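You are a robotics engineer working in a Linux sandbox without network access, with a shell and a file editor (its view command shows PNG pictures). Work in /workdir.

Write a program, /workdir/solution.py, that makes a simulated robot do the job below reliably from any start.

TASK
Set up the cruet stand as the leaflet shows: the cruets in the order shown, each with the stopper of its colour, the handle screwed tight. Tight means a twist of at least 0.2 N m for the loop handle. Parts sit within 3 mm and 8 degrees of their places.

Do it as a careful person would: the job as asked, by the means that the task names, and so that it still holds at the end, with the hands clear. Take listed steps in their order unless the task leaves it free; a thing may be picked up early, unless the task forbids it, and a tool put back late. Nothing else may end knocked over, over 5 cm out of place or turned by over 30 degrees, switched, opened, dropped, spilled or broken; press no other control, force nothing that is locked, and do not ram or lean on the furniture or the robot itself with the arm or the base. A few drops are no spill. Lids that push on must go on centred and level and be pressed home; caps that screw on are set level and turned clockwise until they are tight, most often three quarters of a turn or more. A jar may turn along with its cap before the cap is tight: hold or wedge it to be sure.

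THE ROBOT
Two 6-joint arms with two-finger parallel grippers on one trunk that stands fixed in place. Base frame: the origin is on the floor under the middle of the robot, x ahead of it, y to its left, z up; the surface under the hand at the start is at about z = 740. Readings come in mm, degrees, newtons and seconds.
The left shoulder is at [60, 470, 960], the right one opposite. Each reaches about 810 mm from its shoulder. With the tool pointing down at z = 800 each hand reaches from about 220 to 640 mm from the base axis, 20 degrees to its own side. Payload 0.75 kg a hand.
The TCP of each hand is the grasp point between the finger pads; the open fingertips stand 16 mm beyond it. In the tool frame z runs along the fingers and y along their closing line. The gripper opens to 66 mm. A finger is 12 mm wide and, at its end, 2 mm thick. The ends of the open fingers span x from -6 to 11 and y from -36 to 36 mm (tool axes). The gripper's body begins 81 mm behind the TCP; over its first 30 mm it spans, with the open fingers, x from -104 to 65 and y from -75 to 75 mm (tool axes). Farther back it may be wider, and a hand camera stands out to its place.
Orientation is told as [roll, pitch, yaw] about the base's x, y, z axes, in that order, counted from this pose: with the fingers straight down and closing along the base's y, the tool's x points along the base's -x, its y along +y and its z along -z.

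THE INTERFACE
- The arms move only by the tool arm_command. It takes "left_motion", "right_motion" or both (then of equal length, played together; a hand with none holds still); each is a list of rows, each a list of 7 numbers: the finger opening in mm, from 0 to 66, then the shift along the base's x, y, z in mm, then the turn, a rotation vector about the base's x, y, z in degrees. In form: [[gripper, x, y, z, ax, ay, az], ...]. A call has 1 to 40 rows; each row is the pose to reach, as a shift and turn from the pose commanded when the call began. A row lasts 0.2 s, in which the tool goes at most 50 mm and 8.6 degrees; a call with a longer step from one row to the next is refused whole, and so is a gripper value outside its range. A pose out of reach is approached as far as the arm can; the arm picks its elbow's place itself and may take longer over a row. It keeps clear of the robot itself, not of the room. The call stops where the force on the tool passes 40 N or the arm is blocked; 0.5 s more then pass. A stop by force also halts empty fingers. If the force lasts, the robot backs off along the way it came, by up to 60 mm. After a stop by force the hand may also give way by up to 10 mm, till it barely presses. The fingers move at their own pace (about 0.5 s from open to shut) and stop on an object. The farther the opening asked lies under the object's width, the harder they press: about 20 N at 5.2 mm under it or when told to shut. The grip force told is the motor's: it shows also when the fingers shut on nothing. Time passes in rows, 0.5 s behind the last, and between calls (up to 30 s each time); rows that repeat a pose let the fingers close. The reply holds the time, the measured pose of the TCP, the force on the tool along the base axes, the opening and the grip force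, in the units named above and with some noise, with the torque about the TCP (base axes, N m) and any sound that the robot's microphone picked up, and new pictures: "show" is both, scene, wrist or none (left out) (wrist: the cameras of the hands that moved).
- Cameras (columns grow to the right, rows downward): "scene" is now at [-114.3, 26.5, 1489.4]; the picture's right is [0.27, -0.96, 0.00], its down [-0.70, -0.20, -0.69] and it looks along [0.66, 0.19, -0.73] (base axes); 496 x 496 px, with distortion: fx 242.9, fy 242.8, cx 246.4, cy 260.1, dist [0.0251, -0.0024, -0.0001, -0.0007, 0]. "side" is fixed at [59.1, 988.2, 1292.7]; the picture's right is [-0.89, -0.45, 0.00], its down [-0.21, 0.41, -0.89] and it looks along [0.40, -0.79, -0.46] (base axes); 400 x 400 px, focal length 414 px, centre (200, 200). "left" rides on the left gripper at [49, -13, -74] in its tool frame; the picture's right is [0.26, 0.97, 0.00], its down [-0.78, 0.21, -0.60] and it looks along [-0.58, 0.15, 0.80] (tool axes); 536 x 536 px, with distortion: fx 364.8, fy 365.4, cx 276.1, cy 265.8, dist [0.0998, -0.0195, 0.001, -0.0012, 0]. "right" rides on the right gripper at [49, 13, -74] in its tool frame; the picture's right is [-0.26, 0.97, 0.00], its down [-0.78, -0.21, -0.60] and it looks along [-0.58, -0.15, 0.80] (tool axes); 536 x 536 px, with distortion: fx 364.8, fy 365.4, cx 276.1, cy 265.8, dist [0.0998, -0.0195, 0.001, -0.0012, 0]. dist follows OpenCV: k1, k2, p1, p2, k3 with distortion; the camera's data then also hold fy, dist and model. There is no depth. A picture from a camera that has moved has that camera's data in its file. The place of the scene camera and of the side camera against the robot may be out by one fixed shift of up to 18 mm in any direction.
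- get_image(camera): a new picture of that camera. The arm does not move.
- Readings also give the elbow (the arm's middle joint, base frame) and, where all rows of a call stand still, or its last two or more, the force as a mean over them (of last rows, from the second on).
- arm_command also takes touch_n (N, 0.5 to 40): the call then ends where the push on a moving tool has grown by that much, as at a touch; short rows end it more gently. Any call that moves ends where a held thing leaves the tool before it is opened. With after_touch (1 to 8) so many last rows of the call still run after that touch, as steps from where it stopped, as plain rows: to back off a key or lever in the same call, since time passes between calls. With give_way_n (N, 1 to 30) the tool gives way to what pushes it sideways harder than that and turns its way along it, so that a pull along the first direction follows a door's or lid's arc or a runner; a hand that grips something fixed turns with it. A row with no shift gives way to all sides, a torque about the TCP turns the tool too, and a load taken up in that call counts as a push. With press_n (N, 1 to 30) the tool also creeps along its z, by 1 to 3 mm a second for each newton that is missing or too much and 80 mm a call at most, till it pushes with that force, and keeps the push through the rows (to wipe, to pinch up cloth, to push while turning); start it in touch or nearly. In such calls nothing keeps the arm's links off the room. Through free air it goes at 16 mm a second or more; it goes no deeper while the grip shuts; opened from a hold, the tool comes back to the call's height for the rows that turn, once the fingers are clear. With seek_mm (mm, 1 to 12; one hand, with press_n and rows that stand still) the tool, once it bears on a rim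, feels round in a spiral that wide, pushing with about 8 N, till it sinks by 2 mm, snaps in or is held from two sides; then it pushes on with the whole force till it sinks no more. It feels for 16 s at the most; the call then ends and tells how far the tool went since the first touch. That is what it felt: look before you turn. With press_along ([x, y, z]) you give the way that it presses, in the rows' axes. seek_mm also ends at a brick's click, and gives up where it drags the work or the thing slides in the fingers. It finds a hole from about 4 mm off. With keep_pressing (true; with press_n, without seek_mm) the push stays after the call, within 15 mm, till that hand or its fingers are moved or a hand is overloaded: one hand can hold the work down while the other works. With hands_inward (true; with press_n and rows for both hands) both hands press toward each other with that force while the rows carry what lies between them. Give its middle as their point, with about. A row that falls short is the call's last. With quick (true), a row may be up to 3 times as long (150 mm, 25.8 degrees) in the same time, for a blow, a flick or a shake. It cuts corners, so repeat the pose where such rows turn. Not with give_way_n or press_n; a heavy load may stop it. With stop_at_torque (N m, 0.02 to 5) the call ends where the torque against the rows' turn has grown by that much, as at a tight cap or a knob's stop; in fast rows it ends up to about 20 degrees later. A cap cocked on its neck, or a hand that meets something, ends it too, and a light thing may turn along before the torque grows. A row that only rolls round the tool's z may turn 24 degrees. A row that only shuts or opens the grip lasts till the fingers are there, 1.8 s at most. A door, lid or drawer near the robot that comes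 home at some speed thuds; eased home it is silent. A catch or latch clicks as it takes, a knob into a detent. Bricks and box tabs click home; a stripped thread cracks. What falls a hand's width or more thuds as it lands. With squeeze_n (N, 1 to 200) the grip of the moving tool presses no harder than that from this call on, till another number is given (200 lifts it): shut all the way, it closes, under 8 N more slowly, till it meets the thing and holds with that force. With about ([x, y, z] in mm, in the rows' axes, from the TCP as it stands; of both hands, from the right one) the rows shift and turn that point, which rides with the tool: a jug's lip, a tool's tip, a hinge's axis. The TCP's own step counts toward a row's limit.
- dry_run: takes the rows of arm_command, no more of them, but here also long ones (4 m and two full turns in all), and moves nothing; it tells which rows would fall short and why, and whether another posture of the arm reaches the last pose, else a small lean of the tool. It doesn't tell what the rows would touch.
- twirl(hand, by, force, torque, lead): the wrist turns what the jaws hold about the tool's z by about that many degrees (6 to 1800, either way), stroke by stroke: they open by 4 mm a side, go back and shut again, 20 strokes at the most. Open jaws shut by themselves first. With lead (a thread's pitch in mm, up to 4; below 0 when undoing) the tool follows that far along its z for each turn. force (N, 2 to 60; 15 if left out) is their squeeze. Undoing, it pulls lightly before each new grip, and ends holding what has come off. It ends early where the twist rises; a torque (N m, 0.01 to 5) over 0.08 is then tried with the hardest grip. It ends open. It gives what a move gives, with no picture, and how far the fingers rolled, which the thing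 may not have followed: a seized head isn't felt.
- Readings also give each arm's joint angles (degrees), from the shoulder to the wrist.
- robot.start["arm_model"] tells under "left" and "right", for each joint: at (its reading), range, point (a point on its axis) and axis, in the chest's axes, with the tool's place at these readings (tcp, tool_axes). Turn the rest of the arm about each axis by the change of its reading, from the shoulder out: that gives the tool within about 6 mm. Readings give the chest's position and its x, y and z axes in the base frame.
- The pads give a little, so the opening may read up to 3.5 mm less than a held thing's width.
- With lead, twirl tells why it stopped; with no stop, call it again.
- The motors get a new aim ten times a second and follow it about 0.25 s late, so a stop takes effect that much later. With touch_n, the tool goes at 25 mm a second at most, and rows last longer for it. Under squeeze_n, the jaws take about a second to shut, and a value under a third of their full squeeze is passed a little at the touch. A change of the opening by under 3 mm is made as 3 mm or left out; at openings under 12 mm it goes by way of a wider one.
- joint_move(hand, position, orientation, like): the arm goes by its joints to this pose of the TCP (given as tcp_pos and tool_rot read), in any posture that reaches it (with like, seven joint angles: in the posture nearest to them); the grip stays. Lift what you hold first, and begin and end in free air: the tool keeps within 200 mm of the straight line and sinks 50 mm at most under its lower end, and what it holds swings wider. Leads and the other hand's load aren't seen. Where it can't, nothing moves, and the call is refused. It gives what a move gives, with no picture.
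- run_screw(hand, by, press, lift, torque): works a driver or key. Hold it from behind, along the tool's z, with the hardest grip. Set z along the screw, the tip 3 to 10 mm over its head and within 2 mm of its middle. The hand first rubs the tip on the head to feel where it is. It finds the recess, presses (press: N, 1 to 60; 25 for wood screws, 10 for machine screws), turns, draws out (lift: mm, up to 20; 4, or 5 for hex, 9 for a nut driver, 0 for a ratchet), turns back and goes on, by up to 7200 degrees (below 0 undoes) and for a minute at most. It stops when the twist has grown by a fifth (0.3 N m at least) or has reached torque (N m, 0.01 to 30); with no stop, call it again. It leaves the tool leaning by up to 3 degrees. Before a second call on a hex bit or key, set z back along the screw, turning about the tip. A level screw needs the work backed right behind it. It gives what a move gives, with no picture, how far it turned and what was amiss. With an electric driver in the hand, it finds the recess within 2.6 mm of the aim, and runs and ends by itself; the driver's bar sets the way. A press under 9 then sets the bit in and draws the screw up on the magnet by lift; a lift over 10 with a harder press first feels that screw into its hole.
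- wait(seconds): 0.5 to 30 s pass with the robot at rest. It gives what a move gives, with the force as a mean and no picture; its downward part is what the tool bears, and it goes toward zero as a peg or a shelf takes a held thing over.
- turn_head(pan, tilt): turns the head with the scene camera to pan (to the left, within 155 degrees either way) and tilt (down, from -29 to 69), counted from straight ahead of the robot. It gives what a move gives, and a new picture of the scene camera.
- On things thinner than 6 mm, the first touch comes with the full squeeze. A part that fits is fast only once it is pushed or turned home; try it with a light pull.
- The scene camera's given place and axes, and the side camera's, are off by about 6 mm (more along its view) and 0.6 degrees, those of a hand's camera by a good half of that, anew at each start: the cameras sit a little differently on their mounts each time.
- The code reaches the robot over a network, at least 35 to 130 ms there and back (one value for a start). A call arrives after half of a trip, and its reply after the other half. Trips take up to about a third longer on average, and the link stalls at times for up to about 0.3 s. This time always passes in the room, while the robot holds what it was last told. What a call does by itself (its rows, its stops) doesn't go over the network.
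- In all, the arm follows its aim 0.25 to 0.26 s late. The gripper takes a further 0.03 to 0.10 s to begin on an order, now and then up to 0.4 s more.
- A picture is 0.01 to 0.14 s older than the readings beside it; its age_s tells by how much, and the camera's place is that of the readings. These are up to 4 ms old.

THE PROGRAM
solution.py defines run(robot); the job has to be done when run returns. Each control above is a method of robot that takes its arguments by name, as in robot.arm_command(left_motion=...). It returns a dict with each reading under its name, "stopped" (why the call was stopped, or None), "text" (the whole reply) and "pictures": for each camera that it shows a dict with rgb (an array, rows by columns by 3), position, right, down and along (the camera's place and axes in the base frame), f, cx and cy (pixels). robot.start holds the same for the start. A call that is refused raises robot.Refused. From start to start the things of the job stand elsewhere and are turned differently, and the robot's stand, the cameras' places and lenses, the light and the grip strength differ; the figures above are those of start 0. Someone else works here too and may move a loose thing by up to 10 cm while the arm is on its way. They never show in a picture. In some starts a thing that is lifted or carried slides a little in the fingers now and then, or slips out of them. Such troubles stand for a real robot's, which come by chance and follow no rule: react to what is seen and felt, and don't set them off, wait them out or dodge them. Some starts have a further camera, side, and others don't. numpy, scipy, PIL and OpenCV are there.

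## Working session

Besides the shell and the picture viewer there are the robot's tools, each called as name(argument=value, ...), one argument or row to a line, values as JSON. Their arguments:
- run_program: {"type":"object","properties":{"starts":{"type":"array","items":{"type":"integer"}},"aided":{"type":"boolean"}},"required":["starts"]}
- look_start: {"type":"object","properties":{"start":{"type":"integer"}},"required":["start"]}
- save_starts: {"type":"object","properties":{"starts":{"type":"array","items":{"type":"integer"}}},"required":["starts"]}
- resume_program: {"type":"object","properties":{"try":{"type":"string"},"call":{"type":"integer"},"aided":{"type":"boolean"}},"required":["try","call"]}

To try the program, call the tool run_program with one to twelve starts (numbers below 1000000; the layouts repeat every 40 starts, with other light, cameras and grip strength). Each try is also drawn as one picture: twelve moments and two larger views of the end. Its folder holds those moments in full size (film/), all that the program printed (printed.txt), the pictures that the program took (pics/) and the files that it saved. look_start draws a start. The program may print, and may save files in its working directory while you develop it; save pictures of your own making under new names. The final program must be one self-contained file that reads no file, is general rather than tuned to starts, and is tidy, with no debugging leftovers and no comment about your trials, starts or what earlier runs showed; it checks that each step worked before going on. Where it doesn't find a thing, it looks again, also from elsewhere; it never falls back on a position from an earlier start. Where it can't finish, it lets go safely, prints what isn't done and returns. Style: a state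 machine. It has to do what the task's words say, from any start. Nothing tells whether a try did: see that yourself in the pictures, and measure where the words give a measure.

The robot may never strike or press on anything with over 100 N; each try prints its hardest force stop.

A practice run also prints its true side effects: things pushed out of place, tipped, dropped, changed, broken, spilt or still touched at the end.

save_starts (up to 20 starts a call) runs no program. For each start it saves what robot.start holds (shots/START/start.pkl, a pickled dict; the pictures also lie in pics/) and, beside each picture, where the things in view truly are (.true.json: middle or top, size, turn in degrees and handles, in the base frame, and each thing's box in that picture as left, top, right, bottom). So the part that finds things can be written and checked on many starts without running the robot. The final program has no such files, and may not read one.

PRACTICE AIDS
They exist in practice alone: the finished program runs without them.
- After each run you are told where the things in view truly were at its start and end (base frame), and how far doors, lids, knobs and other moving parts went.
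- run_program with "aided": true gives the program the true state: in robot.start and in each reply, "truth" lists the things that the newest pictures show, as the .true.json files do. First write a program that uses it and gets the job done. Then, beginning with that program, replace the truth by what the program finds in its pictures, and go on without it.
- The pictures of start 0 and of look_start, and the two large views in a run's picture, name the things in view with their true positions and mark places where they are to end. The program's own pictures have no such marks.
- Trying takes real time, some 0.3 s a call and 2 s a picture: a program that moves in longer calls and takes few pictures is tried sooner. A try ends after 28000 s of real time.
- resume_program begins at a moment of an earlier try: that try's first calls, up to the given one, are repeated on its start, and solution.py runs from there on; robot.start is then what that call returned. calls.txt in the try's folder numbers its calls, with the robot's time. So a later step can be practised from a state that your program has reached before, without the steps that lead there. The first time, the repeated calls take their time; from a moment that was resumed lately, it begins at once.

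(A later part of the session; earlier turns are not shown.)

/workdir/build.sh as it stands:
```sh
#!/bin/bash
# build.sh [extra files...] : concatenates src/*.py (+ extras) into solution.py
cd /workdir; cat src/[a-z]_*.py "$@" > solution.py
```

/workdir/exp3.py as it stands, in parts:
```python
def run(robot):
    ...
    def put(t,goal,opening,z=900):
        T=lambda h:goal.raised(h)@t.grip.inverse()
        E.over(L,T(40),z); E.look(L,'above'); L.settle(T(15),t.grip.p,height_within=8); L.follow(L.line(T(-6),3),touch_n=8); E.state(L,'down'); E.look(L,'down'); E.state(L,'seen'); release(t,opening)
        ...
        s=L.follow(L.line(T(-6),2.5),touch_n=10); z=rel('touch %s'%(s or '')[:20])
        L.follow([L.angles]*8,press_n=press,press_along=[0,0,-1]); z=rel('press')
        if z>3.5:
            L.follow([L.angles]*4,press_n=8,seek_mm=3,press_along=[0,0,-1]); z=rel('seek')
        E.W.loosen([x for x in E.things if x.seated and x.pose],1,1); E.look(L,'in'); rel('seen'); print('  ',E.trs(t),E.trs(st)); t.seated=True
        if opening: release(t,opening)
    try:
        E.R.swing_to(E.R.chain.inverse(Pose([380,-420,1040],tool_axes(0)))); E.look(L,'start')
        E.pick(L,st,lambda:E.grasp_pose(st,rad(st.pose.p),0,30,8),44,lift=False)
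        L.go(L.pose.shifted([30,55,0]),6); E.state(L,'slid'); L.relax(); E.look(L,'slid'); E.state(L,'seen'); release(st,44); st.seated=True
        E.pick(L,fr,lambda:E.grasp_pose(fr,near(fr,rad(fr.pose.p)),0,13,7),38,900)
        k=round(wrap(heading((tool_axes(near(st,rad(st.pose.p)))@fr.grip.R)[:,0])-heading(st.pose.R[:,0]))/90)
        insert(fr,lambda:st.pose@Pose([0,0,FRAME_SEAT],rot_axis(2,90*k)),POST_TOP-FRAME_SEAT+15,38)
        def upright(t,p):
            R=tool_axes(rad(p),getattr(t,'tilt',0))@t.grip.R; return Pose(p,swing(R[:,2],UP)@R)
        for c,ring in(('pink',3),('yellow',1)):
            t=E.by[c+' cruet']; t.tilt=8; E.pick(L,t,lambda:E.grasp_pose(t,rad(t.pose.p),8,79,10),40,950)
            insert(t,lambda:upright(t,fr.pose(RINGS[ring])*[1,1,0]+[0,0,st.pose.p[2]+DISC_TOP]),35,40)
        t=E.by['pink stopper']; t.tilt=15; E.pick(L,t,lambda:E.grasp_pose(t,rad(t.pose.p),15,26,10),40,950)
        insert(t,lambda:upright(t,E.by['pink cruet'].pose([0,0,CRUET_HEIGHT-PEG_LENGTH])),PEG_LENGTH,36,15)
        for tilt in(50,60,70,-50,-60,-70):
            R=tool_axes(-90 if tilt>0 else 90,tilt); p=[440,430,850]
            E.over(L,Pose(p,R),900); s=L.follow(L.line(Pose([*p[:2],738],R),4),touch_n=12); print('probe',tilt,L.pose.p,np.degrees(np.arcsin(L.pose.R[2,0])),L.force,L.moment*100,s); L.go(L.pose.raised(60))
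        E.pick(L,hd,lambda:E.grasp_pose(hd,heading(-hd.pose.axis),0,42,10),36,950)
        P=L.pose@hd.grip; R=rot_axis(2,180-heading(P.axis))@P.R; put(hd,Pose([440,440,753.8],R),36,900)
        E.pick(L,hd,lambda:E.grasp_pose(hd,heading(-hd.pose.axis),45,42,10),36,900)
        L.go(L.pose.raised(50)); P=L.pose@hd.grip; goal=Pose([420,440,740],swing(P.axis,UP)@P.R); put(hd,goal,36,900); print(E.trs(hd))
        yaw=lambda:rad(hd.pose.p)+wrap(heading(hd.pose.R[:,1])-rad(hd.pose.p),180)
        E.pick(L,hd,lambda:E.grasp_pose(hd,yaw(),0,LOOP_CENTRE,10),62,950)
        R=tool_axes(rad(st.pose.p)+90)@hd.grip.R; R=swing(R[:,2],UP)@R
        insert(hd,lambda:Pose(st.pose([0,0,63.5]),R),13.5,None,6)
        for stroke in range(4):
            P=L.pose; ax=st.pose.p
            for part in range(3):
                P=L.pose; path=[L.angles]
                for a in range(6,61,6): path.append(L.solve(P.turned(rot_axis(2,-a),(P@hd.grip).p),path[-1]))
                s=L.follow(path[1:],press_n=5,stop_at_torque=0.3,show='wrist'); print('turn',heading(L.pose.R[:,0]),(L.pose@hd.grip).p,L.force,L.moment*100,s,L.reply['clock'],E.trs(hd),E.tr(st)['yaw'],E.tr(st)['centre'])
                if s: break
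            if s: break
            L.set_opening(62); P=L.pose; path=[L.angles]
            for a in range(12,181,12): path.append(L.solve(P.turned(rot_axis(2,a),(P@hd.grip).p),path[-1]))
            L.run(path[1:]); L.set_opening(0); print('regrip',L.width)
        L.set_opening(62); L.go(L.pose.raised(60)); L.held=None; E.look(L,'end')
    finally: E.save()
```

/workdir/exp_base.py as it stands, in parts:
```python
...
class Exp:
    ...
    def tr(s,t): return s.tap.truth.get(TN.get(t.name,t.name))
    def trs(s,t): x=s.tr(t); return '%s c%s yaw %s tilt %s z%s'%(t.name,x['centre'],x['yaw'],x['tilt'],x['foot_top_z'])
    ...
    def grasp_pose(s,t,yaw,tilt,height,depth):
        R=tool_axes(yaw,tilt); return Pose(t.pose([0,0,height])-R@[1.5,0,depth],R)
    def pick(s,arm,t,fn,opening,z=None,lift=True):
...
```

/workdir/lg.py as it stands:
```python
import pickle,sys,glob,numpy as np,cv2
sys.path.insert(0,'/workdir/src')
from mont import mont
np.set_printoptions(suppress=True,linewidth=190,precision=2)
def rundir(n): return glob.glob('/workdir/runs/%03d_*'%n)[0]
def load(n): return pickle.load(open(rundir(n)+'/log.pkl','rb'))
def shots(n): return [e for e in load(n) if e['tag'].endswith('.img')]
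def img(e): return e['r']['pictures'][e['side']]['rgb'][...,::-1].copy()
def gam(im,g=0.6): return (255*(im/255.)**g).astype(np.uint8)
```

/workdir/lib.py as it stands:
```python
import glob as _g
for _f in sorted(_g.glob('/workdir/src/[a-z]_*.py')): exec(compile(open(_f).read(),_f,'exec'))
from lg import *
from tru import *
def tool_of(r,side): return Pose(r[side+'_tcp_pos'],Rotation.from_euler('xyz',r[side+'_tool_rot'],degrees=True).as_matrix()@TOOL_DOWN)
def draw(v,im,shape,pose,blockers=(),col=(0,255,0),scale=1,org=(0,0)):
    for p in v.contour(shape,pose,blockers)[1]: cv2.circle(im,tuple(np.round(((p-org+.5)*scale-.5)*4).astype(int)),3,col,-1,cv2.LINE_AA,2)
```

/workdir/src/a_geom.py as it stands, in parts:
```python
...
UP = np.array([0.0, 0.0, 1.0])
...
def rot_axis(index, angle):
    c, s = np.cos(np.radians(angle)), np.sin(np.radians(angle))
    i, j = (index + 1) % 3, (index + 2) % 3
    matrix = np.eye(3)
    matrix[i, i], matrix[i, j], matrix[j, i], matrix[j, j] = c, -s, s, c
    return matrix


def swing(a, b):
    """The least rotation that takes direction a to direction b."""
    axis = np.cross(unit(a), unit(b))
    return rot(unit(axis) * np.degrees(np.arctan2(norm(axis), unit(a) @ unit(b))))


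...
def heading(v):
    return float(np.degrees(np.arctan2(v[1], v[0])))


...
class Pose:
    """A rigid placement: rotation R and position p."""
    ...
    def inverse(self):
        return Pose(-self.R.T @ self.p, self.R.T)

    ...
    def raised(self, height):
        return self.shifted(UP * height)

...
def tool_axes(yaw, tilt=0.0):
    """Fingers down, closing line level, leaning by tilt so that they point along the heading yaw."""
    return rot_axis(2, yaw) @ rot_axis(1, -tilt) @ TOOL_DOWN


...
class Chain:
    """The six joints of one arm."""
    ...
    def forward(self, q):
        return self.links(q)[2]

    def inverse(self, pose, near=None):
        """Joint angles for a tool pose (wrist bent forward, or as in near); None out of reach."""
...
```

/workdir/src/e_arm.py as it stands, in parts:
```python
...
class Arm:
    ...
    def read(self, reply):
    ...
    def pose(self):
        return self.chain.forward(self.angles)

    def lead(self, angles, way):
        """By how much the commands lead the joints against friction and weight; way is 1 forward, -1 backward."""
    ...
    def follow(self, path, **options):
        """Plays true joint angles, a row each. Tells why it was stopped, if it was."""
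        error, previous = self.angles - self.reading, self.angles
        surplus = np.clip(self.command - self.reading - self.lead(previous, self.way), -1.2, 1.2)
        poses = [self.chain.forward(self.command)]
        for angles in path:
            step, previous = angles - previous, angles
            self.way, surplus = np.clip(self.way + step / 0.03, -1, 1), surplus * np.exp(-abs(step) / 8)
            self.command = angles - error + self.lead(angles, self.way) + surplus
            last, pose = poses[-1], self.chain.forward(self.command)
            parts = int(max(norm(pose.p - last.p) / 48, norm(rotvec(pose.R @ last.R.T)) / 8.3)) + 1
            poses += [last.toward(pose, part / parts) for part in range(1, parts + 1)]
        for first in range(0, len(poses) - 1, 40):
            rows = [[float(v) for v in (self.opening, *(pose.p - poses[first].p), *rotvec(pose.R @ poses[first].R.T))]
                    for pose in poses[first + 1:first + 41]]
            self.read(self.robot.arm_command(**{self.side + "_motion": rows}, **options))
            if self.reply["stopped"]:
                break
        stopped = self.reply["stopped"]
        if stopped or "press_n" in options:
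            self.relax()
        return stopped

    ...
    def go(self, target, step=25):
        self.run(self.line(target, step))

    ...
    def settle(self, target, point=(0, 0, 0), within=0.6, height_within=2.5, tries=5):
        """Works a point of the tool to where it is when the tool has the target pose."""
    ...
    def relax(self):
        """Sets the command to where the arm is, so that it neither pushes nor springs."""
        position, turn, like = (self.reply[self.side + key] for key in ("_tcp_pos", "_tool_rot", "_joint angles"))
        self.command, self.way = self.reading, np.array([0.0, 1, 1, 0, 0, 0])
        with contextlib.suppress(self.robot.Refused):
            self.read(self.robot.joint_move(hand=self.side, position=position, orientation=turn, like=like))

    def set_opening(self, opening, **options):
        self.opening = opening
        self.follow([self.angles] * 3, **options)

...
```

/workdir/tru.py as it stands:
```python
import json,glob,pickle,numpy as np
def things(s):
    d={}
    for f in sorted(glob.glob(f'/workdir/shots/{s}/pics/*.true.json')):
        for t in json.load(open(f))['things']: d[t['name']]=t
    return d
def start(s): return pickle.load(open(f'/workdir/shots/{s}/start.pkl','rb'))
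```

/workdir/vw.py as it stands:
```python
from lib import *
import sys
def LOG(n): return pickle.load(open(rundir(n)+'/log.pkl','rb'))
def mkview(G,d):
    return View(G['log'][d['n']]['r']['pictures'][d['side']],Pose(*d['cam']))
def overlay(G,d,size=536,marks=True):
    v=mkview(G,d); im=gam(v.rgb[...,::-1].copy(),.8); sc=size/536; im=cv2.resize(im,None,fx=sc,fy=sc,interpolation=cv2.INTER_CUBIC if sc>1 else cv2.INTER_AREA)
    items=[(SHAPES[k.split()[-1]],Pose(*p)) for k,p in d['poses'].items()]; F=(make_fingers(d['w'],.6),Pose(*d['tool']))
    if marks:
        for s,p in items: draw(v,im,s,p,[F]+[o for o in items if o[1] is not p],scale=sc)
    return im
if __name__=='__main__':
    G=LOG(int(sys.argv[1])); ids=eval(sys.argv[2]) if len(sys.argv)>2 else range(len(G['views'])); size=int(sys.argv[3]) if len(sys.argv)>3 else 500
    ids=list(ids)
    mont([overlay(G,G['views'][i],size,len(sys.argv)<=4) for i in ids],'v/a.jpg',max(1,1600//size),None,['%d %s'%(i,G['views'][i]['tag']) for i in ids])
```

```bash
cd /workdir && cut -c1-170 runs/017_start29/printed.txt | grep -v 'held 0' | head -48; python3 - <<'E'
from vw import *
G=LOG(17)
for i,e in enumerate(G['log']):
    r=e['r']
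    if i>=232 or 17<=i<=22: print(i,e['call'][:5],e['tag'],r['clock'],r['left_tcp_pos'],np.array(r['left_joint angles'])[[0,1,3,4,5,6]],r['left_force'],r['left_gripper_width'],len(e['k'].get('left_motion',[])),np.round(e['k'].get('left_motion',[[0]])[-1],1),(r['stopped'] or '')[:60])
print([(i,d['tag']) for i,d in enumerate(G['views'])])
E
```

```text
pick stand miss [-0.1 -0.3  0.2] [-0.2  0.1  0.7]
 width 20.6 26.0
slid [503.9 264.6 740.1] tilt 0.8 F [-12.4  -5.    3. ] M [ 0.13 -0.14  0.02] w 20.8 None
seen [504.2 265.3 740.3] tilt 0.6 F [-0.8  0.2  9.3] M [ 0.09 -0.06  0.07] w 20.6 None
   stand c[504.0, 265.0, 778.0] yaw 32.0 tilt 0 z[740.0, 817.0] est [504.  265.2 740.6]
pick frame miss [0.  0.2 0.4] [-0.1 -0.2  0.1]
 width 23.2 26.2
  frame c[431.0, 436.0, 789.0] yaw -85.0 tilt 0 z[778.0, 801.0] est [430.8 436.5 778.2] 0.487111557938354
   ready [-0.4 -0.2 42.8] yaw -0.2 tilt 0.5 F [-4.5  3.3 -0.5] 63.9
   entry [ 0.2  0.3 40.8] yaw 0.4 tilt 0.3 F [ 2.8 -0.6 -4. ] 65.8
   touch stopped in row 11 (l [ 0.  -0.2 16.3] yaw -0.1 tilt 0.3 F [ 2.  -0.3  3.2] 70.2
   press [-0.2  0.3 -0.2] yaw -0.0 tilt 0.2 F [-0.8  0.1 13.2] 73.2
   seen [-0.1  0.3 -0.1] yaw -0.0 tilt 0.4 F [ 0.9 -0.4 12.1] 73.9
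   frame c[504.0, 265.0, 793.0] yaw -150.0 tilt 0 z[782.0, 804.0] stand c[504.0, 265.0, 778.0] yaw 32.0 tilt 0 z[740.0, 817.0]
   frame c[504.0, 265.0, 793.0] yaw -150.0 tilt 0 z[782.0, 804.0] est [504.3 265.1 781.9]
pick pink cruet miss [-0.2 -0.5 -2.2] [-0.   0.2  0.5]
 width 19.2 26.6
  pink cruet c[322.0, 176.0, 823.0] yaw 61.0 tilt 0 z[777.0, 868.0] est [321.4 175.8 777.7] 0.42731286497560494
   ready [ 0.3 -0.5 45.3] yaw -0.1 tilt 0.5 F [-8.9  4.1 -1.8] 110.8
   entry [-1.   0.8 35.7] yaw 0.1 tilt 0.4 F [ 3.5 -1.4  1.9] 116.7
   touch stopped in row 17 (l [-0.8 -0.7  1.6] yaw -0.3 tilt 0.3 F [-0.7  0.6  4.6] 121.5
   press [-0.9 -0.8  1.5] yaw -0.3 tilt 0.3 F [-2.6  1.   9. ] 124.4
   seen [-0.9  0.1  1.5] yaw -0.3 tilt 0.8 F [-2.3  0.9  9.2] 125.2
   pink cruet c[550.0, 253.0, 801.0] yaw 86.0 tilt 1 z[756.0, 846.0] stand c[504.0, 265.0, 778.0] yaw 32.0 tilt 0 z[740.0, 817.0]
   pink cruet c[549.0, 252.0, 801.0] yaw 86.0 tilt 0 z[756.0, 846.0] est [549.  252.8 757.5]
pick yellow cruet miss [0.5 0.5 1.1] [-0.2  0.1  0. ]
 width 20.3 26.1
  yellow cruet c[406.0, 83.0, 824.0] yaw 171.0 tilt 0 z[779.0, 869.0] est [407.7  82.7 779.3] 0.7345724915805537
   ready [-0.1 -0.4 44.9] yaw -0.2 tilt 0.4 F [ 2.2 -0.9  2.9] 156.4
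   entry [ 0.1  0.4 38.5] yaw 0.2 tilt 0.3 F [-0.7  0.9  0.2] 161.4
   touch stopped in row 17 (l [-0.9  0.3  1.1] yaw -0.3 tilt 0.4 F [-0.9  1.2  5.9] 166.2
   press [-1.2  0.4  0.9] yaw -0.3 tilt 0.5 F [-2.3  1.4  8.6] 169.2
   seen [-0.4  0.2  1. ] yaw -0.3 tilt 0.3 F [-1.2  0.5  7.8] 169.9
   yellow cruet c[460.0, 277.0, 801.0] yaw -167.0 tilt 0 z[756.0, 846.0] stand c[504.0, 265.0, 778.0] yaw 32.0 tilt 0 z[740.0, 817.0]
   yellow cruet c[460.0, 277.0, 801.0] yaw -167.0 tilt 0 z[756.0, 846.0] est [459.8 276.7 756.9]
pick pink stopper miss [-0.2  0.4 -0.5] [-0.2  0.1  0.3]
 width 19.2 26.4
  pink stopper c[348.0, 111.0, 796.0] yaw 144.0 tilt 1 z[777.0, 816.0] est [347.7 111.5 777. ] 1.209165350126184
   ready [ 0.2  0.3 24.1] yaw 0.0 tilt 0.7 F [ 0.  -0.1  2.2] 199.2
   entry [ 0.1  0.3 16.2] yaw -0.3 tilt 0.2 F [ 1.6 -0.4  1.1] 202.3
   touch  [-1.   0.1 -1. ] yaw 0.2 tilt 0.3 F [-2.2  2.   7.9] 204.9
   press [-4.   0.7 -0.9] yaw 0.3 tilt 1.1 F [-4.5  1.9 12.5] 207.9
   seen [-1.8  0.4 -1.3] yaw 0.2 tilt 1.3 F [-2.5  2.5 10.2] 208.6
   pink stopper c[552.0, 251.0, 851.0] yaw 172.0 tilt 2 z[832.0, 871.0] stand c[504.0, 265.0, 778.0] yaw 32.0 tilt 0 z[740.0, 817.0]
   pink stopper c[549.0, 253.0, 851.0] yaw 172.0 tilt 0 z[832.0, 870.0] est [550.1 252.  831.9]
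probe 50 [439.5 427.7 758.6] -50.15391617730828 [0.3 0.6 5.5] [ 0. -6. -6.] stopped in row 23 (left hand): the force on the tool changed by as much as was asked; the comm
probe 60 [440.9 432.2 757.2] -60.05738866270869 [-0.6  0.6  7.4] [17. -7.  0.] stopped in row 23 (left hand): the force on the tool changed by as much as was asked; the c
probe 70 [443.  431.5 773.5] -69.86477805149582 [-0.4  0.2  9.2] [83.  4. -9.] stopped in row 18 (left hand): the force on the tool changed by as much as was asked; the c
17 arm_c at 23.9 [484.7, 224.6, 777.3] [30.9 41.3 83.1 -2.5 55.6  1.5] [2.5, -0.9, 1.8] 44.0 1 [44.  0.  0.  0.  0.  0.  0.] 
18 arm_c at 25.4 [484.6, 224.4, 777.1] [30.9 41.3 83.1 -2.4 55.6  1.5] [1.3, -1.4, 5.6] 20.6 3 [0. 0. 0. 0. 0. 0. 0.] 
19 arm_c at 28.3 [505.6, 263.5, 777.0] [25.3 41.5 82.6 -1.4 56.2 -5.8] [-12.4, -5.0, 3.0] 20.8 12 [ 0.  32.  54.7  2.6  0.2  0.2  0. ] 
20 joint at 29.1 [505.7, 263.5, 777.0] [25.3 41.6 82.5 -1.3 56.2 -5.9] [-1.6, 0.7, 8.8] 20.6 0 [0] 
21 arm_c slid 29.9 [505.7, 263.5, 777.0] [25.3 41.6 82.5 -1.4 56.2 -5.9] [-0.8, 0.2, 9.3] 20.6 1 [0. 0. 0. 0. 0. 0. 0.] 
22 arm_c slid 31.4 [504.4, 264.1, 773.9] [25.3 41.9 82.6 -1.4 56.2 -5.9] [-0.1, 0.5, 2.8] 43.7 3 [44.  0.  0.  0.  0.  0.  0.] 
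232 arm_c hover35 337.2 [393.9, 433.5, 808.1] [   9.8   12.1  153.3 -168.    30.1  175.6] [-1.4, 0.0, 4.9] 35.5 2 [ 36.   -0.9   3.1 -17.2  -0.6   0.   -0.1] 
233 arm_c hover35 338.2 [391.9, 435.5, 803.0] [  10.2   12.1  152.2 -163.7   26.4  171.8] [-3.9, 1.2, -3.0] 35.5 2 [36.   1.8 -1.2  0.3  0.8  2.4  0.4] 
234 arm_c hover35 339.1 [391.3, 435.6, 799.5] [  11.1   12.1  150.9 -157.5   23.2  166.2] [-2.5, 0.4, -6.5] 35.5 2 [36.   2.9  0.2  0.8  1.1  1.6  0.6] 
235 arm_c hover35 340.1 [393.2, 437.8, 807.0] [  11.5   10.1  150.2 -150.4   20.5  159.4] [-0.9, 0.6, -6.3] 35.5 2 [36.   0.9  1.6  8.7  1.1  0.6  0.7] 
236 arm_c hover35 341.1 [395.5, 436.0, 806.4] [  12.6   10.1  148.5 -139.9   18.2  149.4] [-4.7, 1.3, 0.6] 35.5 2 [36.  -0.6 -0.1 -8.4  1.6  2.9  0.3] 
237 arm_c hover35 342.0 [395.8, 440.5, 805.9] [  13.1   10.1  147.1 -126.4   17.1  136.3] [-4.4, 0.9, 0.5] 35.5 2 [36.   0.1  3.4 -0.3  1.7  1.9  1. ] 
238 arm_c hover35 345.0 [391.9, 433.4, 780.2] [  11.2   19.6  152.3 -165.7   35.3  175.1] [2.0, 1.0, 3.1] 35.5 11 [ 36.   -9.5  -5.9 -35.   -6.5  -8.8  -3.3] 
239 arm_c hover35 345.9 [395.2, 433.2, 779.8] [  10.9   20.1  151.9 -166.6   35.9  175.6] [-3.2, -0.5, 4.9] 35.5 2 [36.   8.6 -0.4  2.  -0.5 -1.1  0.3] 
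240 arm_c hover35 346.9 [396.5, 432.6, 780.1] [  10.9   20.2  151.7 -166.6   35.9  175.6] [-3.5, 1.0, 4.1] 35.5 2 [36.   0.5  0.   0.1 -0.  -0.1  0. ] 
241 arm_c hover35 347.9 [393.8, 434.3, 771.3] [  12.4   20.2  149.7 -158.2   29.8  168.3] [-4.0, 2.0, -5.9] 35.5 2 [36.   0.8 -0.9  0.4  2.6  3.7  0.8] 
242 arm_c hover35 348.8 [391.3, 437.3, 770.0] [  13.9   19.1  147.9 -145.2   24.8  156.1] [-2.4, 0.6, -6.0] 35.5 2 [36.  -1.7  2.5 -1.6  2.7  3.5  1.1] 
243 arm_c hover35 349.8 [391.4, 439.9, 769.3] [  15.6   18.9  145.6 -127.1   22.1  138.8] [-1.8, 0.7, -3.6] 35.5 2 [36.  -0.8  2.8 -0.5  3.3  3.5  1.1] 
244 arm_c hover35 350.7 [388.4, 441.9, 768.7] [  17.4   18.9  143.3 -106.5   21.8  118.6] [-1.1, 1.7, -3.5] 35.5 2 [36.  -2.2  3.3 -0.9  4.   3.5  1.2] 
245 arm_c hover35 351.7 [390.1, 444.7, 772.4] [ 18.9  18.9 140.7 -89.2  24.5 101.2] [-2.9, 1.7, -0.4] 35.5 2 [36.  -0.8  3.  -0.1  4.1  3.7  1. ] 
246 arm_c at 352.4 [376.5, 451.3, 774.7] [ 19.3  17.9 140.2 -74.5  26.8  86.1] [-1.4, 0.8, -4.6] 35.5 1 [ 36.  -11.7   5.8   7.5   2.2   3.7   1.3] 
247 arm_c at 354.5 [370.8, 461.9, 919.1] [ 19.6  -7.3 132.8 -38.3  51.5  41.8] [-0.4, 0.8, -5.4] 35.5 7 [ 36.   -8.5  11.8 144.6   3.6   2.4   2.5] 
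248 arm_c at 362.5 [379.8, 446.5, 918.6] [  5.7 -18.8 150.1 -22.1   6.4  19.8] [6.4, 1.4, -1.5] 35.5 37 [ 36.    3.7 -13.3  -7.1 -20.7 -22.  -14.3] 
249 arm_c at 363.5 [375.6, 451.5, 898.5] [  6.1 -15.5 151.8 -61.3   4.9  60.5] [1.0, -2.0, 1.3] 35.5 4 [ 36.   -3.8   0.8 -57.6  -0.7   1.    0. ] 
250 joint at 364.4 [375.2, 451.4, 897.6] [  6.1 -15.4 152.  -63.1   4.7  62.1] [0.4, 0.6, 0.3] 35.5 0 [0] 
[(0, 'start'), (1, 'hover90'), (2, 'hover35'), (3, 'at'), (4, 'slid'), (5, 'released'), (6, 'hover90'), (7, 'hover35'), (8, 'at'), (9, 'lifted'), (10, 'over'), (11, 'near'), (12, 'in'), (13, 'released'), (14, 'hover90'), (15, 'hover35'), (16, 'at'), (17, 'lifted'), (18, 'over'), (19, 'near'), (20, 'in'), (21, 'released'), (22, 'hover90'), (23, 'hover35'), (24, 'at'), (25, 'lifted'), (26, 'over'), (27, 'near'), (28, 'in'), (29, 'released'), (30, 'hover90'), (31, 'hover35'), (32, 'at'), (33, 'lifted'), (34, 'over'), (35, 'near'), (36, 'in'), (37, 'released'), (38, 'hover90'), (39, 'hover35'), (40, 'at'), (41, 'lifted'), (42, 'above'), (43, 'down'), (44, 'released'), (45, 'hover90'), (46, 'hover35'), (47, 'at')]
```

```bash
cd /workdir
python3 - <<'E'
s=open('src/e_arm.py').read()
s=s.replace('''        error, previous = self.angles - self.reading, self.angles
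        surplus = np.clip(self.command - self.reading - self.lead(previous, self.way), -1.2, 1.2)
''','''        error, previous, surplus = self.angles - self.reading, self.angles, self.surplus
''')
s=s.replace('''        stopped = self.reply["stopped"]
        if stopped or''','''        self.surplus = np.clip(self.command - self.reading - self.lead(self.angles, self.way), -1.2, 1.2)
        stopped = self.reply["stopped"]
        if stopped or''')
s=s.replace("self.command, self.way = self.reading, np.array([0.0, 1, 1, 0, 0, 0])","self.command, self.way, self.surplus = self.reading, np.zeros(6), np.zeros(6)")
open('src/e_arm.py','w').write(s)
s=open('exp3.py').read()
a=s.index("        E.pick(L,st,"); b=s.index("        E.pick(L,fr,"); c=s.index("        def upright"); d=s.index("        E.pick(L,hd,lambda:E.grasp_pose(hd,heading(-hd.pose.axis),0")
s=s[:a]+"        st.seated=True\n"+s[b:c]+s[d:]
s=s.replace("rot_axis(2,180-heading(P.axis))@P.R; put(hd,Pose([440,440,753.8],R)","rot_axis(2,115-heading(P.axis))@P.R; put(hd,Pose([470,400,753.8],R)")
s=s.replace("goal=Pose([420,440,740],swing(P.axis,UP)@P.R)","goal=Pose([440,440,740],swing(P.axis,UP)@P.R)")
open('exp4.py','w').write(s)
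E
./build.sh exp_base.py exp4.py; python3 - <<'E'
from vw import *
G=LOG(17)
import re
print(set(l for e in G['log'] for l in e['r']['text'].split('\n') if 'sound' in l.lower() or 'click' in l.lower()))
C=Chain('left')
for h in(0,45,90):
  print(C.inverse(Pose([450,440,757+h],tool_axes(-65,45))),C.inverse(Pose([440,440,788+h],tool_axes(-65,-51))))
E
```

```text
set()
[ -16.52   34.94  120.74   74.33   46.58 -145.89] [ 20.96  46.96  86.73 -32.72  88.24 -30.2 ]
[ -16.52   26.99  121.92   68.47   48.75 -137.2 ] [ 20.96  41.24  87.42 -32.74  92.47 -32.92]
[ -16.52   19.6   121.75   62.75   51.88 -128.25] [ 20.96  36.15  86.8  -33.    97.26 -36.02]
```

run_program(
  starts=[29],
  aided=true,
)

```text
start 29: the program ran to its end; ended at 224 s after 154 calls; force stops 0; side effects: none; picture: runs/018_start29/film.png
truly, at the start (base frame, mm): cruet stand middle [483.0, 226.0, 778.0], turned 32.0 degrees; ring frame middle [435.0, 435.0, 751.0], turned -85.0 degrees; pink cruet middle [322.0, 175.0, 785.0], turned 61.0 degrees; pink stopper middle [347.0, 110.0, 759.0], turned 145.0 degrees; green cruet middle [524.0, 40.0, 785.0], turned -179.0 degrees; green stopper middle [293.0, 87.0, 759.0], turned 139.0 degrees; yellow cruet middle [408.0, 82.0, 785.0], turned 171.0 degrees; yellow stopper middle [306.0, -201.0, 759.0], turned -143.0 degrees; blue cruet middle [508.0, -21.0, 785.0], turned -9.0 degrees; blue stopper middle [463.0, -197.0, 759.0], turned -126.0 degrees; loop handle middle [304.0, 231.0, 749.0], turned -114.0 degrees; drilled stopper block middle [345.0, -25.0, 752.0], turned -90.0 degrees; cruet leaflet middle [724.0, 429.0, 873.0], turned -90.0 degrees; large tree tier middle [450.0, -340.0, 770.0], turned -79.0 degrees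; candelabra leaflet middle [726.0, 1.0, 873.0], turned 90.0 degrees
truly, at the end (base frame, mm): cruet stand middle [481.0, 226.0, 778.0], turned 31.0 degrees; ring frame middle [481.0, 226.0, 793.0], turned -149.0 degrees; pink cruet middle [323.0, 174.0, 785.0], turned 58.0 degrees; pink stopper middle [347.0, 110.0, 759.0], turned 145.0 degrees; green cruet middle [524.0, 40.0, 785.0], turned -179.0 degrees; green stopper middle [293.0, 87.0, 759.0], turned 139.0 degrees; yellow cruet middle [408.0, 82.0, 785.0], turned 171.0 degrees; yellow stopper middle [306.0, -201.0, 759.0], turned -143.0 degrees; blue cruet middle [508.0, -21.0, 785.0], turned -9.0 degrees; blue stopper middle [463.0, -197.0, 759.0], turned -126.0 degrees; loop handle middle [481.0, 226.0, 857.0], turned 6.0 degrees; medium tree tier middle [360.0, -500.0, 769.0], turned -79.0 degrees; large tree tier middle [450.0, -340.0, 770.0], turned -79.0 degrees; pointed tree top middle [510.0, -500.0, 771.0], turned -79.0 degrees; cruet leaflet middle [724.0, 429.0, 873.0], turned -90.0 degrees; drilled stopper block middle [345.0, -25.0, 752.0], turned -90.0 degrees
44.0 tilt 1 z[797.0, 899.0]
   handle c[443.0, 440.0, 848.0] yaw -144.0 tilt 1 z[797.0, 899.0] est [443.  440.1 797. ]
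handle c[443.0, 440.0, 848.0] yaw -144.0 tilt 1 z[797.0, 899.0]
moved: hover90 handle c[443.0, 441.0, 791.0] yaw -144.0 tilt 0 z[740.0, 841.0]
pick handle miss [-0.2  0.   0.8] [ 0.2 -0.2 -0.3]
 width 43.4 26.3
  lifted held 0.42/0.93 d[-0.5  0.2  0.7 -0.1  0.1 -2.7]
  handle c[441.0, 440.0, 828.0] yaw -144.0 tilt 1 z[776.0, 879.0] est [440.5 440.4 777.6] 0.8996760432838229
  over held 0.46/0.93 d[ 0.  -0.2  0.6 -0.   0.1 -0.2]
  near held 0.45/0.93 d[-0.  -0.1  0.1  0.1 -0.   0.2]
   ready [ 0.5  0.1 24.1] yaw 0.4 tilt 0.2 F [ 1.  -1.1  2.5] 170.4
   entry [-0.5  0.2 19. ] yaw 0.4 tilt 0.2 F [ 1.2 -0.6  1.9] 171.6
   touch stopped in row 9 (le [ 1.7 -0.6  3.2] yaw -0.2 tilt 0.7 F [0.3 1.4 5.7] 174.8
   press [ 2.1 -0.7  3.1] yaw -0.2 tilt 1.0 F [-3.2  1.7  8.4] 177.7
  in held 0.45/0.93 d[-0.1  2.2 -2.  -0.1  0.7  3.2]
   seen [0.1 0.5 1. ] yaw 2.9 tilt 0.8 F [ 1.  -2.4 -0.2] 178.5
   handle c[483.0, 226.0, 858.0] yaw -30.0 tilt 0 z[807.0, 909.0] stand c[483.0, 226.0, 778.0] yaw 32.0 tilt 0 z[740.0, 817.0]
turn -179.54403060475883 [485.2 225.1 804.4] [-1.1  0.5  7.1] [1. 0. 5.] None 181.9 handle c[483.0, 226.0, 858.0] yaw -89.0 tilt 0 z[807.0, 909.0] 32.0 [483.0, 226.0, 778.0]
turn 120.7195111124043 [484.3 223.1 804.1] [-1.6  1.5  8.3] [-11. -13.  -3.] None 185.3 handle c[483.0, 226.0, 858.0] yaw -149.0 tilt 0 z[807.0, 909.0] 32.0 [483.0, 226.0, 778.0]
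turn 61.195243832431494 [482.1 223.7 803.9] [-2.4  1.4  8. ] [-14. -21.   6.] None 188.6 handle c[483.0, 226.0, 858.0] yaw 152.0 tilt 0 z[807.0, 908.0] 32.0 [483.0, 226.0, 778.0]
regrip 41.8
turn -177.91235666564936 [481.9 223.3 796.2] [-1.4  0.7  8.5] [-17. -16.   1.] None 201.1 handle c[483.0, 226.0, 858.0] yaw 95.0 tilt 0 z[807.0, 908.0] 32.0 [483.0, 226.0, 778.0]
turn 122.40835429276825 [481.7 224.8 792.8] [-0.3  1.1  8.3] [-7. -1. -4.] None 204.6 handle c[483.0, 225.0, 857.0] yaw 38.0 tilt 0 z[807.0, 908.0] 32.0 [483.0, 226.0, 778.0]
turn 62.67063926664418 [482.9 226.9 792.3] [-1.   1.   8.9] [-16. -12.   1.] None 207.9 handle c[483.0, 225.0, 857.0] yaw -21.0 tilt 0 z[806.0, 908.0] 32.0 [483.0, 225.0, 778.0]
regrip 38.7
turn -164.8715162861368 [484.5 224.6 775.6] [-0.6  0.8  6.8] [4. 2. 1.] stopped in row 10 (left hand): the held thing left the tool; the commanded pose is now the measured one 220.3 handle c[481.0, 226.0, 857.0] yaw 6.0 tilt 0 z[807.0, 908.0] 31.0 [481.0, 226.0, 778.0]
```

```bash
cd /workdir && cut -c1-170 runs/018_start29/printed.txt | sed -n 12,34p; python3 - <<'E'
from vw import *
G=LOG(18)
for i,e in enumerate(G['log']):
    r=e['r']
    if 88<=i<=104 or i>=132: print(i,e['call'][:5],e['tag'],r['clock'],r['left_tcp_pos'],np.array(r['left_joint angles'])[[0,1,3,4,5,6]],r['left_force'],r['left_gripper_width'],len(e['k'].get('left_motion',[])),np.round(e['k'].get('left_motion',[[0]])[-1],1),(r['stopped'] or '')[:40])
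print([(i,d['tag']) for i,d in enumerate(G['views'])])
E
python3 vw.py 18 "[16,17,18,19,20,23,25,26,27]" 520
```

```text
  in held 0.55/0.46 d[-0.   0.  -0.   0.9  0.5  0. ]
   seen [ 0.1  0.2 -0. ] yaw 0.6 tilt 0.6 F [-0.1 -0.5 -0.6] 58.2
   frame c[483.0, 226.0, 793.0] yaw -149.0 tilt 0 z[782.0, 804.0] stand c[483.0, 226.0, 778.0] yaw 32.0 tilt 0 z[740.0, 817.0]
   frame c[483.0, 225.0, 793.0] yaw -149.0 tilt 0 z[782.0, 804.0] est [483.4 225.6 781.8]
moved: at pink cruet c[329.0, 170.0, 787.0] yaw 61.0 tilt 10 z[739.0, 835.0]
pick handle miss [ 0.8  0.3 -0.6] [-0.1  0.2  0.3]
 width 11.7 25.5
  lifted held 0.44/0.64 d[ 0.1  0.1 -0.3 -5.3  1.9 -0.3]
  handle c[303.0, 235.0, 787.0] yaw -114.0 tilt 96 z[768.0, 806.0] est [349.1 214.8 791.3] 95.63144309862638
  above held 0.50/0.63 d[-0.3 -0.   1.   0.7  1.6  0.3]
down [468.  400.1 755. ] tilt 95.5 F [ 0.6 -0.3  7.3] M [0.02 0.02 0.02] w 11.7 None
  down held 0.46/0.63 d[ 0.  -0.1  0.1  0.3  0.9  0.1]
seen [468.1 400.1 754.4] tilt 94.7 F [ 0.9  0.1 -0.2] M [-0.14 -0.03  0.02] w 11.7 None
   handle c[447.0, 446.0, 749.0] yaw -155.0 tilt 96 z[729.0, 769.0] est [467.5 400.5 755. ]
pick handle miss [ 0.5 -0.9  0.2] [ 0.1  0.  -0.1]
 width 11.5 25.5
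  lifted held 0.34/0.69 d[ 0.4 -0.5 -0.1  0.3 -1.3  0.5]
  handle c[446.0, 447.0, 787.0] yaw -155.0 tilt 96 z[766.0, 807.0] est [466.8 400.2 792.5] 96.31894997767264
  above held 0.46/0.69 d[-0.1  0.1 -0.4  0.1 -0.1 -4.2]
down [441.3 441.8 754.8] tilt 0.4 F [-0.6  1.4  5.5] M [-0.52 -0.21  0.04] w 11.5 None
  down held 0.46/0.69 d[ 0.   0.  -0.   0.  -0.  -0.1]
seen [441.3 441.8 754.7] tilt 0.5 F [-2.5  1.7  1.9] M [-0.44 -0.15  0.  ] w 11.5 None
moved: released handle c[443.0, 440.0, 848.0] yaw -144.0 tilt 1 z[797.0, 899.0]
88 arm_c lifted 124.2 [448.5, 429.9, 902.1] [ 22.7  35.7  83.4 -35.2 101.2 -36.4] [-8.3, 3.3, 0.1] 11.5 25 [  0.    7.2 -11.3  -2.1  88.9  35.6   4.5] 
89 arm_c lifted 125.6 [449.7, 429.5, 829.8] [ 22.9  43.6  84.7 -35.   93.5 -31.3] [1.8, -0.1, 2.0] 11.5 4 [  0.   -0.5   0.6 -75.8  -0.3   0.3  -0.7] 
90 arm_c above 126.3 [449.5, 429.6, 829.4] [ 22.9  43.6  84.7 -35.   93.5 -31.2] [2.9, -1.1, 2.1] 11.5 1 [0. 0. 0. 0. 0. 0. 0.] 
91 arm_c above 127.4 [448.3, 430.6, 808.3] [ 21.8  47.2  82.4 -32.8  93.7 -29.2] [-13.0, 5.1, 11.1] 11.5 2 [  0.    2.1   2.6 -21.7  -0.1  -0.1   4.9] 
92 arm_c above 128.3 [449.3, 431.4, 807.6] [ 21.6  47.3  82.2 -32.7  93.7 -29.3] [-9.7, 2.6, 7.8] 11.5 2 [ 0.   1.5  0.9  0.6 -0.1 -0.3  0.2] 
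93 arm_c above 129.3 [450.2, 433.0, 806.3] [ 21.3  47.6  81.9 -32.7  93.7 -28.6] [-7.8, 2.9, 4.5] 11.5 2 [ 0.   0.7  0.1  0.3 -0.1 -0.1  0.1] 
94 arm_c above 130.3 [450.2, 432.9, 806.1] [ 21.3  47.6  81.8 -32.6  93.7 -28.5] [-5.7, 3.9, 2.6] 11.5 2 [ 0.  -2.2 -3.1 -0.7  0.1  0.3 -0.6] 
95 arm_c above 131.2 [450.1, 432.7, 806.0] [ 21.4  47.6  81.9 -32.6  93.7 -28.2] [4.0, 1.7, 3.7] 11.5 2 [ 0.  -2.  -0.8 -0.8  0.1  0.3 -0.2] 
96 arm_c above 132.2 [450.1, 432.7, 806.0] [ 21.4  47.6  81.9 -32.7  93.7 -28.2] [4.1, 2.1, 4.4] 11.5 2 [ 0.  -0.4 -1.4 -0.1  0.   0.  -0.2] 
97 arm_c above 133.3 [450.9, 433.0, 805.8] [ 21.4  47.6  81.9 -32.9  93.4 -28.3] [-1.8, 1.0, 2.5] 11.5 9 [  0.    5.3  -2.6 -21.3  -0.5  -0.7  -1.1] stopped in row 2 (left hand): the force 
98 joint above 134.1 [450.9, 433.0, 805.8] [ 21.4  47.6  81.9 -32.9  93.4 -28.3] [-0.6, 1.4, 5.5] 11.5 0 [0] 
99 arm_c down 134.8 [450.9, 433.0, 805.7] [ 21.4  47.6  81.9 -32.9  93.4 -28.3] [-2.5, 1.7, 1.9] 11.5 1 [ 0.   4.5 -1.7  8.4 -0.6 -1.4  0.1] 
100 arm_c down 136.3 [451.1, 433.0, 805.8] [ 21.4  47.6  81.8 -32.9  93.4 -28.3] [-1.9, 1.4, 1.4] 35.7 3 [36.  0.  0.  0.  0.  0.  0.] 
101 arm_c down 138.2 [450.6, 432.1, 862.9] [ 21.4  41.   81.9 -33.   99.2 -32. ] [-0.9, -0.5, -5.2] 35.8 7 [36.   0.9 -0.  69.3 -0.1 -1.2  0.2] 
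102 arm_c released 139.0 [450.7, 432.1, 863.2] [ 21.4  41.   81.8 -33.   99.2 -32. ] [-0.3, 0.0, -5.4] 35.8 1 [36.  0.  0.  0.  0.  0.  0.] 
103 arm_c released 140.6 [450.6, 431.8, 952.1] [ 21.4  33.2  77.3 -34.7 109.7 -38.5] [-0.6, 1.8, -4.5] 61.8 5 [62.  -4.6  1.1 87.6  0.1  0.1  0.5] 
104 arm_c released 143.7 [445.3, 442.4, 949.4] [  5.5   8.6 100.6  -3.   71.1 -49.4] [8.7, -1.2, 1.0] 61.8 12 [ 62.   -5.6   9.6  -9.8 -43.6 -24.7   1.6] 
132 joint in 181.9 [486.3, 225.5, 891.3] [30.7 30.9 77.8 -2.1 70.7 31.3] [-1.1, 0.5, 7.1] 43.4 0 [0] 
133 arm_c in 184.5 [485.3, 223.5, 890.9] [ 30.6  31.3  77.1  -1.4  71.6 -28.6] [-10.3, 4.0, 6.7] 43.4 10 [  0.    2.   -2.    3.9   1.2   1.9 -60. ] 
134 joint in 185.3 [485.3, 223.5, 890.9] [ 30.6  31.3  77.1  -1.4  71.6 -28.7] [-1.6, 1.5, 8.3] 43.4 0 [0] 
135 arm_c in 187.8 [483.6, 223.3, 890.8] [ 31.   32.   75.9  -2.   73.5 -87.5] [-13.2, 6.9, 7.7] 43.4 10 [  0.    1.9  -2.4   4.    1.5   2.  -60.3] 
136 joint in 188.6 [483.5, 223.3, 890.8] [ 31.   32.   75.9  -2.   73.5 -87.6] [-2.4, 1.4, 8.0] 43.4 0 [0] 
137 arm_c in 189.8 [483.2, 223.4, 888.9] [ 31.   32.3  75.9  -1.9  73.5 -87.6] [0.3, 0.4, -0.1] 62.4 3 [62.   2.5 -1.5 12.  -0.8 -1.4 -0.1] 
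138 arm_c in 196.4 [480.5, 223.8, 888.3] [31.8 29.9 80.1 -3.7 68.9 93.5] [-7.8, 5.1, 0.1] 62.4 30 [ 62.   -3.    0.8  -8.4  -7.3  -5.6 179.6] 
139 arm_c in 197.7 [481.9, 222.5, 887.9] [31.9 30.1 79.9 -3.9 68.6 93.7] [-3.2, 3.1, 0.8] 41.8 3 [0. 0. 0. 0. 0. 0. 0.] 
140 arm_c in 200.3 [482.2, 224.9, 883.0] [30.7 30.1 80.7 -1.6 67.5 32.8] [-12.7, 6.7, 6.9] 40.3 10 [  0.    1.6   2.2  -0.4   1.5   2.  -59.6] 
141 joint in 201.1 [482.1, 225.0, 883.0] [30.7 30.2 80.7 -1.6 67.6 32.8] [-1.4, 0.7, 8.5] 40.3 0 [0] 
142 arm_c in 203.8 [483.7, 225.7, 879.5] [ 30.2  31.8  78.5  -0.6  70.  -27.4] [-9.8, 5.4, 8.3] 39.7 10 [  0.    3.9  -1.4   3.8   1.2   2.  -59.8] 
143 joint in 204.6 [483.6, 225.8, 879.5] [ 30.2  31.9  78.5  -0.6  70.1 -27.8] [-0.3, 1.1, 8.3] 39.7 0 [0] 
144 arm_c in 207.2 [484.6, 225.9, 879.2] [ 30.7  32.9  76.7  -2.2  72.2 -86.3] [-9.9, 6.4, 7.8] 39.7 10 [  0.    1.9  -3.6   4.1   1.6   2.  -60.5] 
145 joint in 207.9 [484.6, 225.9, 879.2] [ 30.7  32.9  76.7  -2.2  72.2 -86.4] [-1.0, 1.0, 8.9] 39.7 0 [0] 
146 arm_c in 209.1 [484.2, 226.1, 877.8] [ 30.7  33.1  76.7  -2.2  72.2 -86.4] [2.5, -1.1, -0.5] 61.6 3 [62.   2.9 -1.7 12.  -0.7 -1.3 -0.1] 
147 arm_c in 215.7 [481.1, 229.1, 877.0] [31.1 30.  82.2 -3.4 66.1 94.2] [8.6, -4.2, -0.4] 61.6 30 [ 62.   -3.5   2.1   2.9  -8.7  -4.3 179.5] 
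148 arm_c in 217.0 [480.5, 229.3, 877.7] [31.2 29.9 82.2 -3.5 66.3 94.5] [1.0, 0.3, -2.1] 38.7 3 [0. 0. 0. 0. 0. 0. 0.] 
149 arm_c in 219.5 [484.0, 226.9, 862.4] [30.4 31.4 82.7 -1.4 63.8 45. ] [0.0, -0.5, 1.5] 11.5 10 [  0.    1.6   2.3 -11.7   2.8   2.5 -59.5] stopped in row 10 (left hand): the held 
150 joint in 220.3 [484.0, 227.0, 862.4] [30.4 31.4 82.7 -1.4 63.8 45.3] [-0.6, 0.8, 6.8] 11.5 0 [0] 
151 arm_c in 221.5 [483.2, 227.0, 860.7] [30.4 31.7 82.7 -1.4 63.7 45.3] [2.7, -1.4, -0.6] 62.2 3 [62.   3.3 -1.8 11.9 -0.8 -1.4  0.3] 
152 arm_c in 222.8 [484.0, 227.8, 919.1] [30.3 27.8 77.4 -1.5 73.1 45.4] [-0.8, 0.4, -5.1] 62.2 4 [62.  -0.2  1.5 70.5 -0.2 -1.   0.5] 
153 arm_c end 223.6 [483.9, 228.0, 919.6] [30.3 27.8 77.4 -1.5 73.1 45.4] [0.3, -0.6, -5.1] 62.2 1 [62.  0.  0.  0.  0.  0.  0.] 
[(0, 'start'), (1, 'hover90'), (2, 'hover35'), (3, 'hover90'), (4, 'hover35'), (5, 'at'), (6, 'lifted'), (7, 'over'), (8, 'near'), (9, 'in'), (10, 'released'), (11, 'hover90'), (12, 'hover35'), (13, 'at'), (14, 'lifted'), (15, 'above'), (16, 'down'), (17, 'released'), (18, 'hover90'), (19, 'hover35'), (20, 'at'), (21, 'lifted'), (22, 'above'), (23, 'down'), (24, 'released'), (25, 'hover90'), (26, 'hover90'), (27, 'hover35'), (28, 'at'), (29, 'lifted'), (30, 'over'), (31, 'near'), (32, 'in'), (33, 'end')]
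```

```bash
cd /workdir && python3 - <<'E'
s=open('exp4.py').read()
s=s.replace("goal=Pose([440,440,740],swing(P.axis,UP)@P.R); put(hd,goal,36,900)","goal=Pose([400,450,740],rot_axis(2,50)@swing(P.axis,UP)@P.R); put(hd,goal,62,900)")
s=s.replace("E.grasp_pose(hd,heading(-hd.pose.axis),0,42,10),36,950","E.grasp_pose(hd,heading(hd.pose.axis),0,42,10),36,950")
a=s.index("        for stroke in range(4)"); b=s.index("        L.set_opening(62); L.go(L.pose.raised(60))")
s=s[:a]+'''        home=L.pose; point=np.array([0,0,8.])
        def roll(a,step): return [L.angles+[0,0,0,0,0,L.chain.sign*a*k/int(abs(a)/step)] for k in range(1,int(abs(a)/step)+1)]
        for stroke in range(12):
            q=L.angles; s=L.follow(roll(180,5),stop_at_torque=0.3,show='wrist'); r=[e for e in E.tap.log if e['call']=='arm_command'][-1]['r']
            print('turn',(L.angles-q)[5].round(),L.pose.p,r['left_force'],r['left_moment'],L.width,(s or '')[:60],L.reply['clock'],E.trs(hd),E.tr(st)['yaw'],E.tr(st)['centre'])
            if s:
                for k in range(3):
                    q=L.angles; s=L.follow(roll(24,1.5),stop_at_torque=0.3+.15*k,show='wrist'); r=[e for e in E.tap.log if e['call']=='arm_command'][-1]['r']
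                    print(' more',(L.angles-q)[5].round(1),L.pose.p,r['left_force'],r['left_moment'],L.width,(s or '')[:60],E.trs(hd),E.tr(st)['yaw'],E.tr(st)['centre'])
                print(E.tr(hd)); break
            L.set_opening(62); L.run(roll(-180,8)); L.settle(Pose(home.p,L.pose.R),within=1.2); L.set_opening(0)
'''+s[b:]
open('exp5.py','w').write(s)
E
./build.sh exp_base.py exp5.py; python3 - <<'E'
from lib import *
C=Chain('left'); q=C.inverse(Pose([483,226,890],tool_axes(0))); print(heading(C.forward(q).R[:,0]),heading(C.forward(q+[0,0,0,0,0,C.sign*10]).R[:,0]))
print(C.inverse(Pose([310,228,757],tool_axes(156,0))))
E
```

```text
-180.0 170.0
[  44.07   25.08  121.22   -0.     33.7  -159.93]
```

```bash
cd /workdir && sed -i 's/E.grasp_pose(hd,heading(hd.pose.axis),0,42,10),36,950/E.grasp_pose(hd,heading(-hd.pose.axis),0,22,10),24,950/' exp5.py && ./build.sh exp_base.py exp5.py
```

```text
(no output)
```

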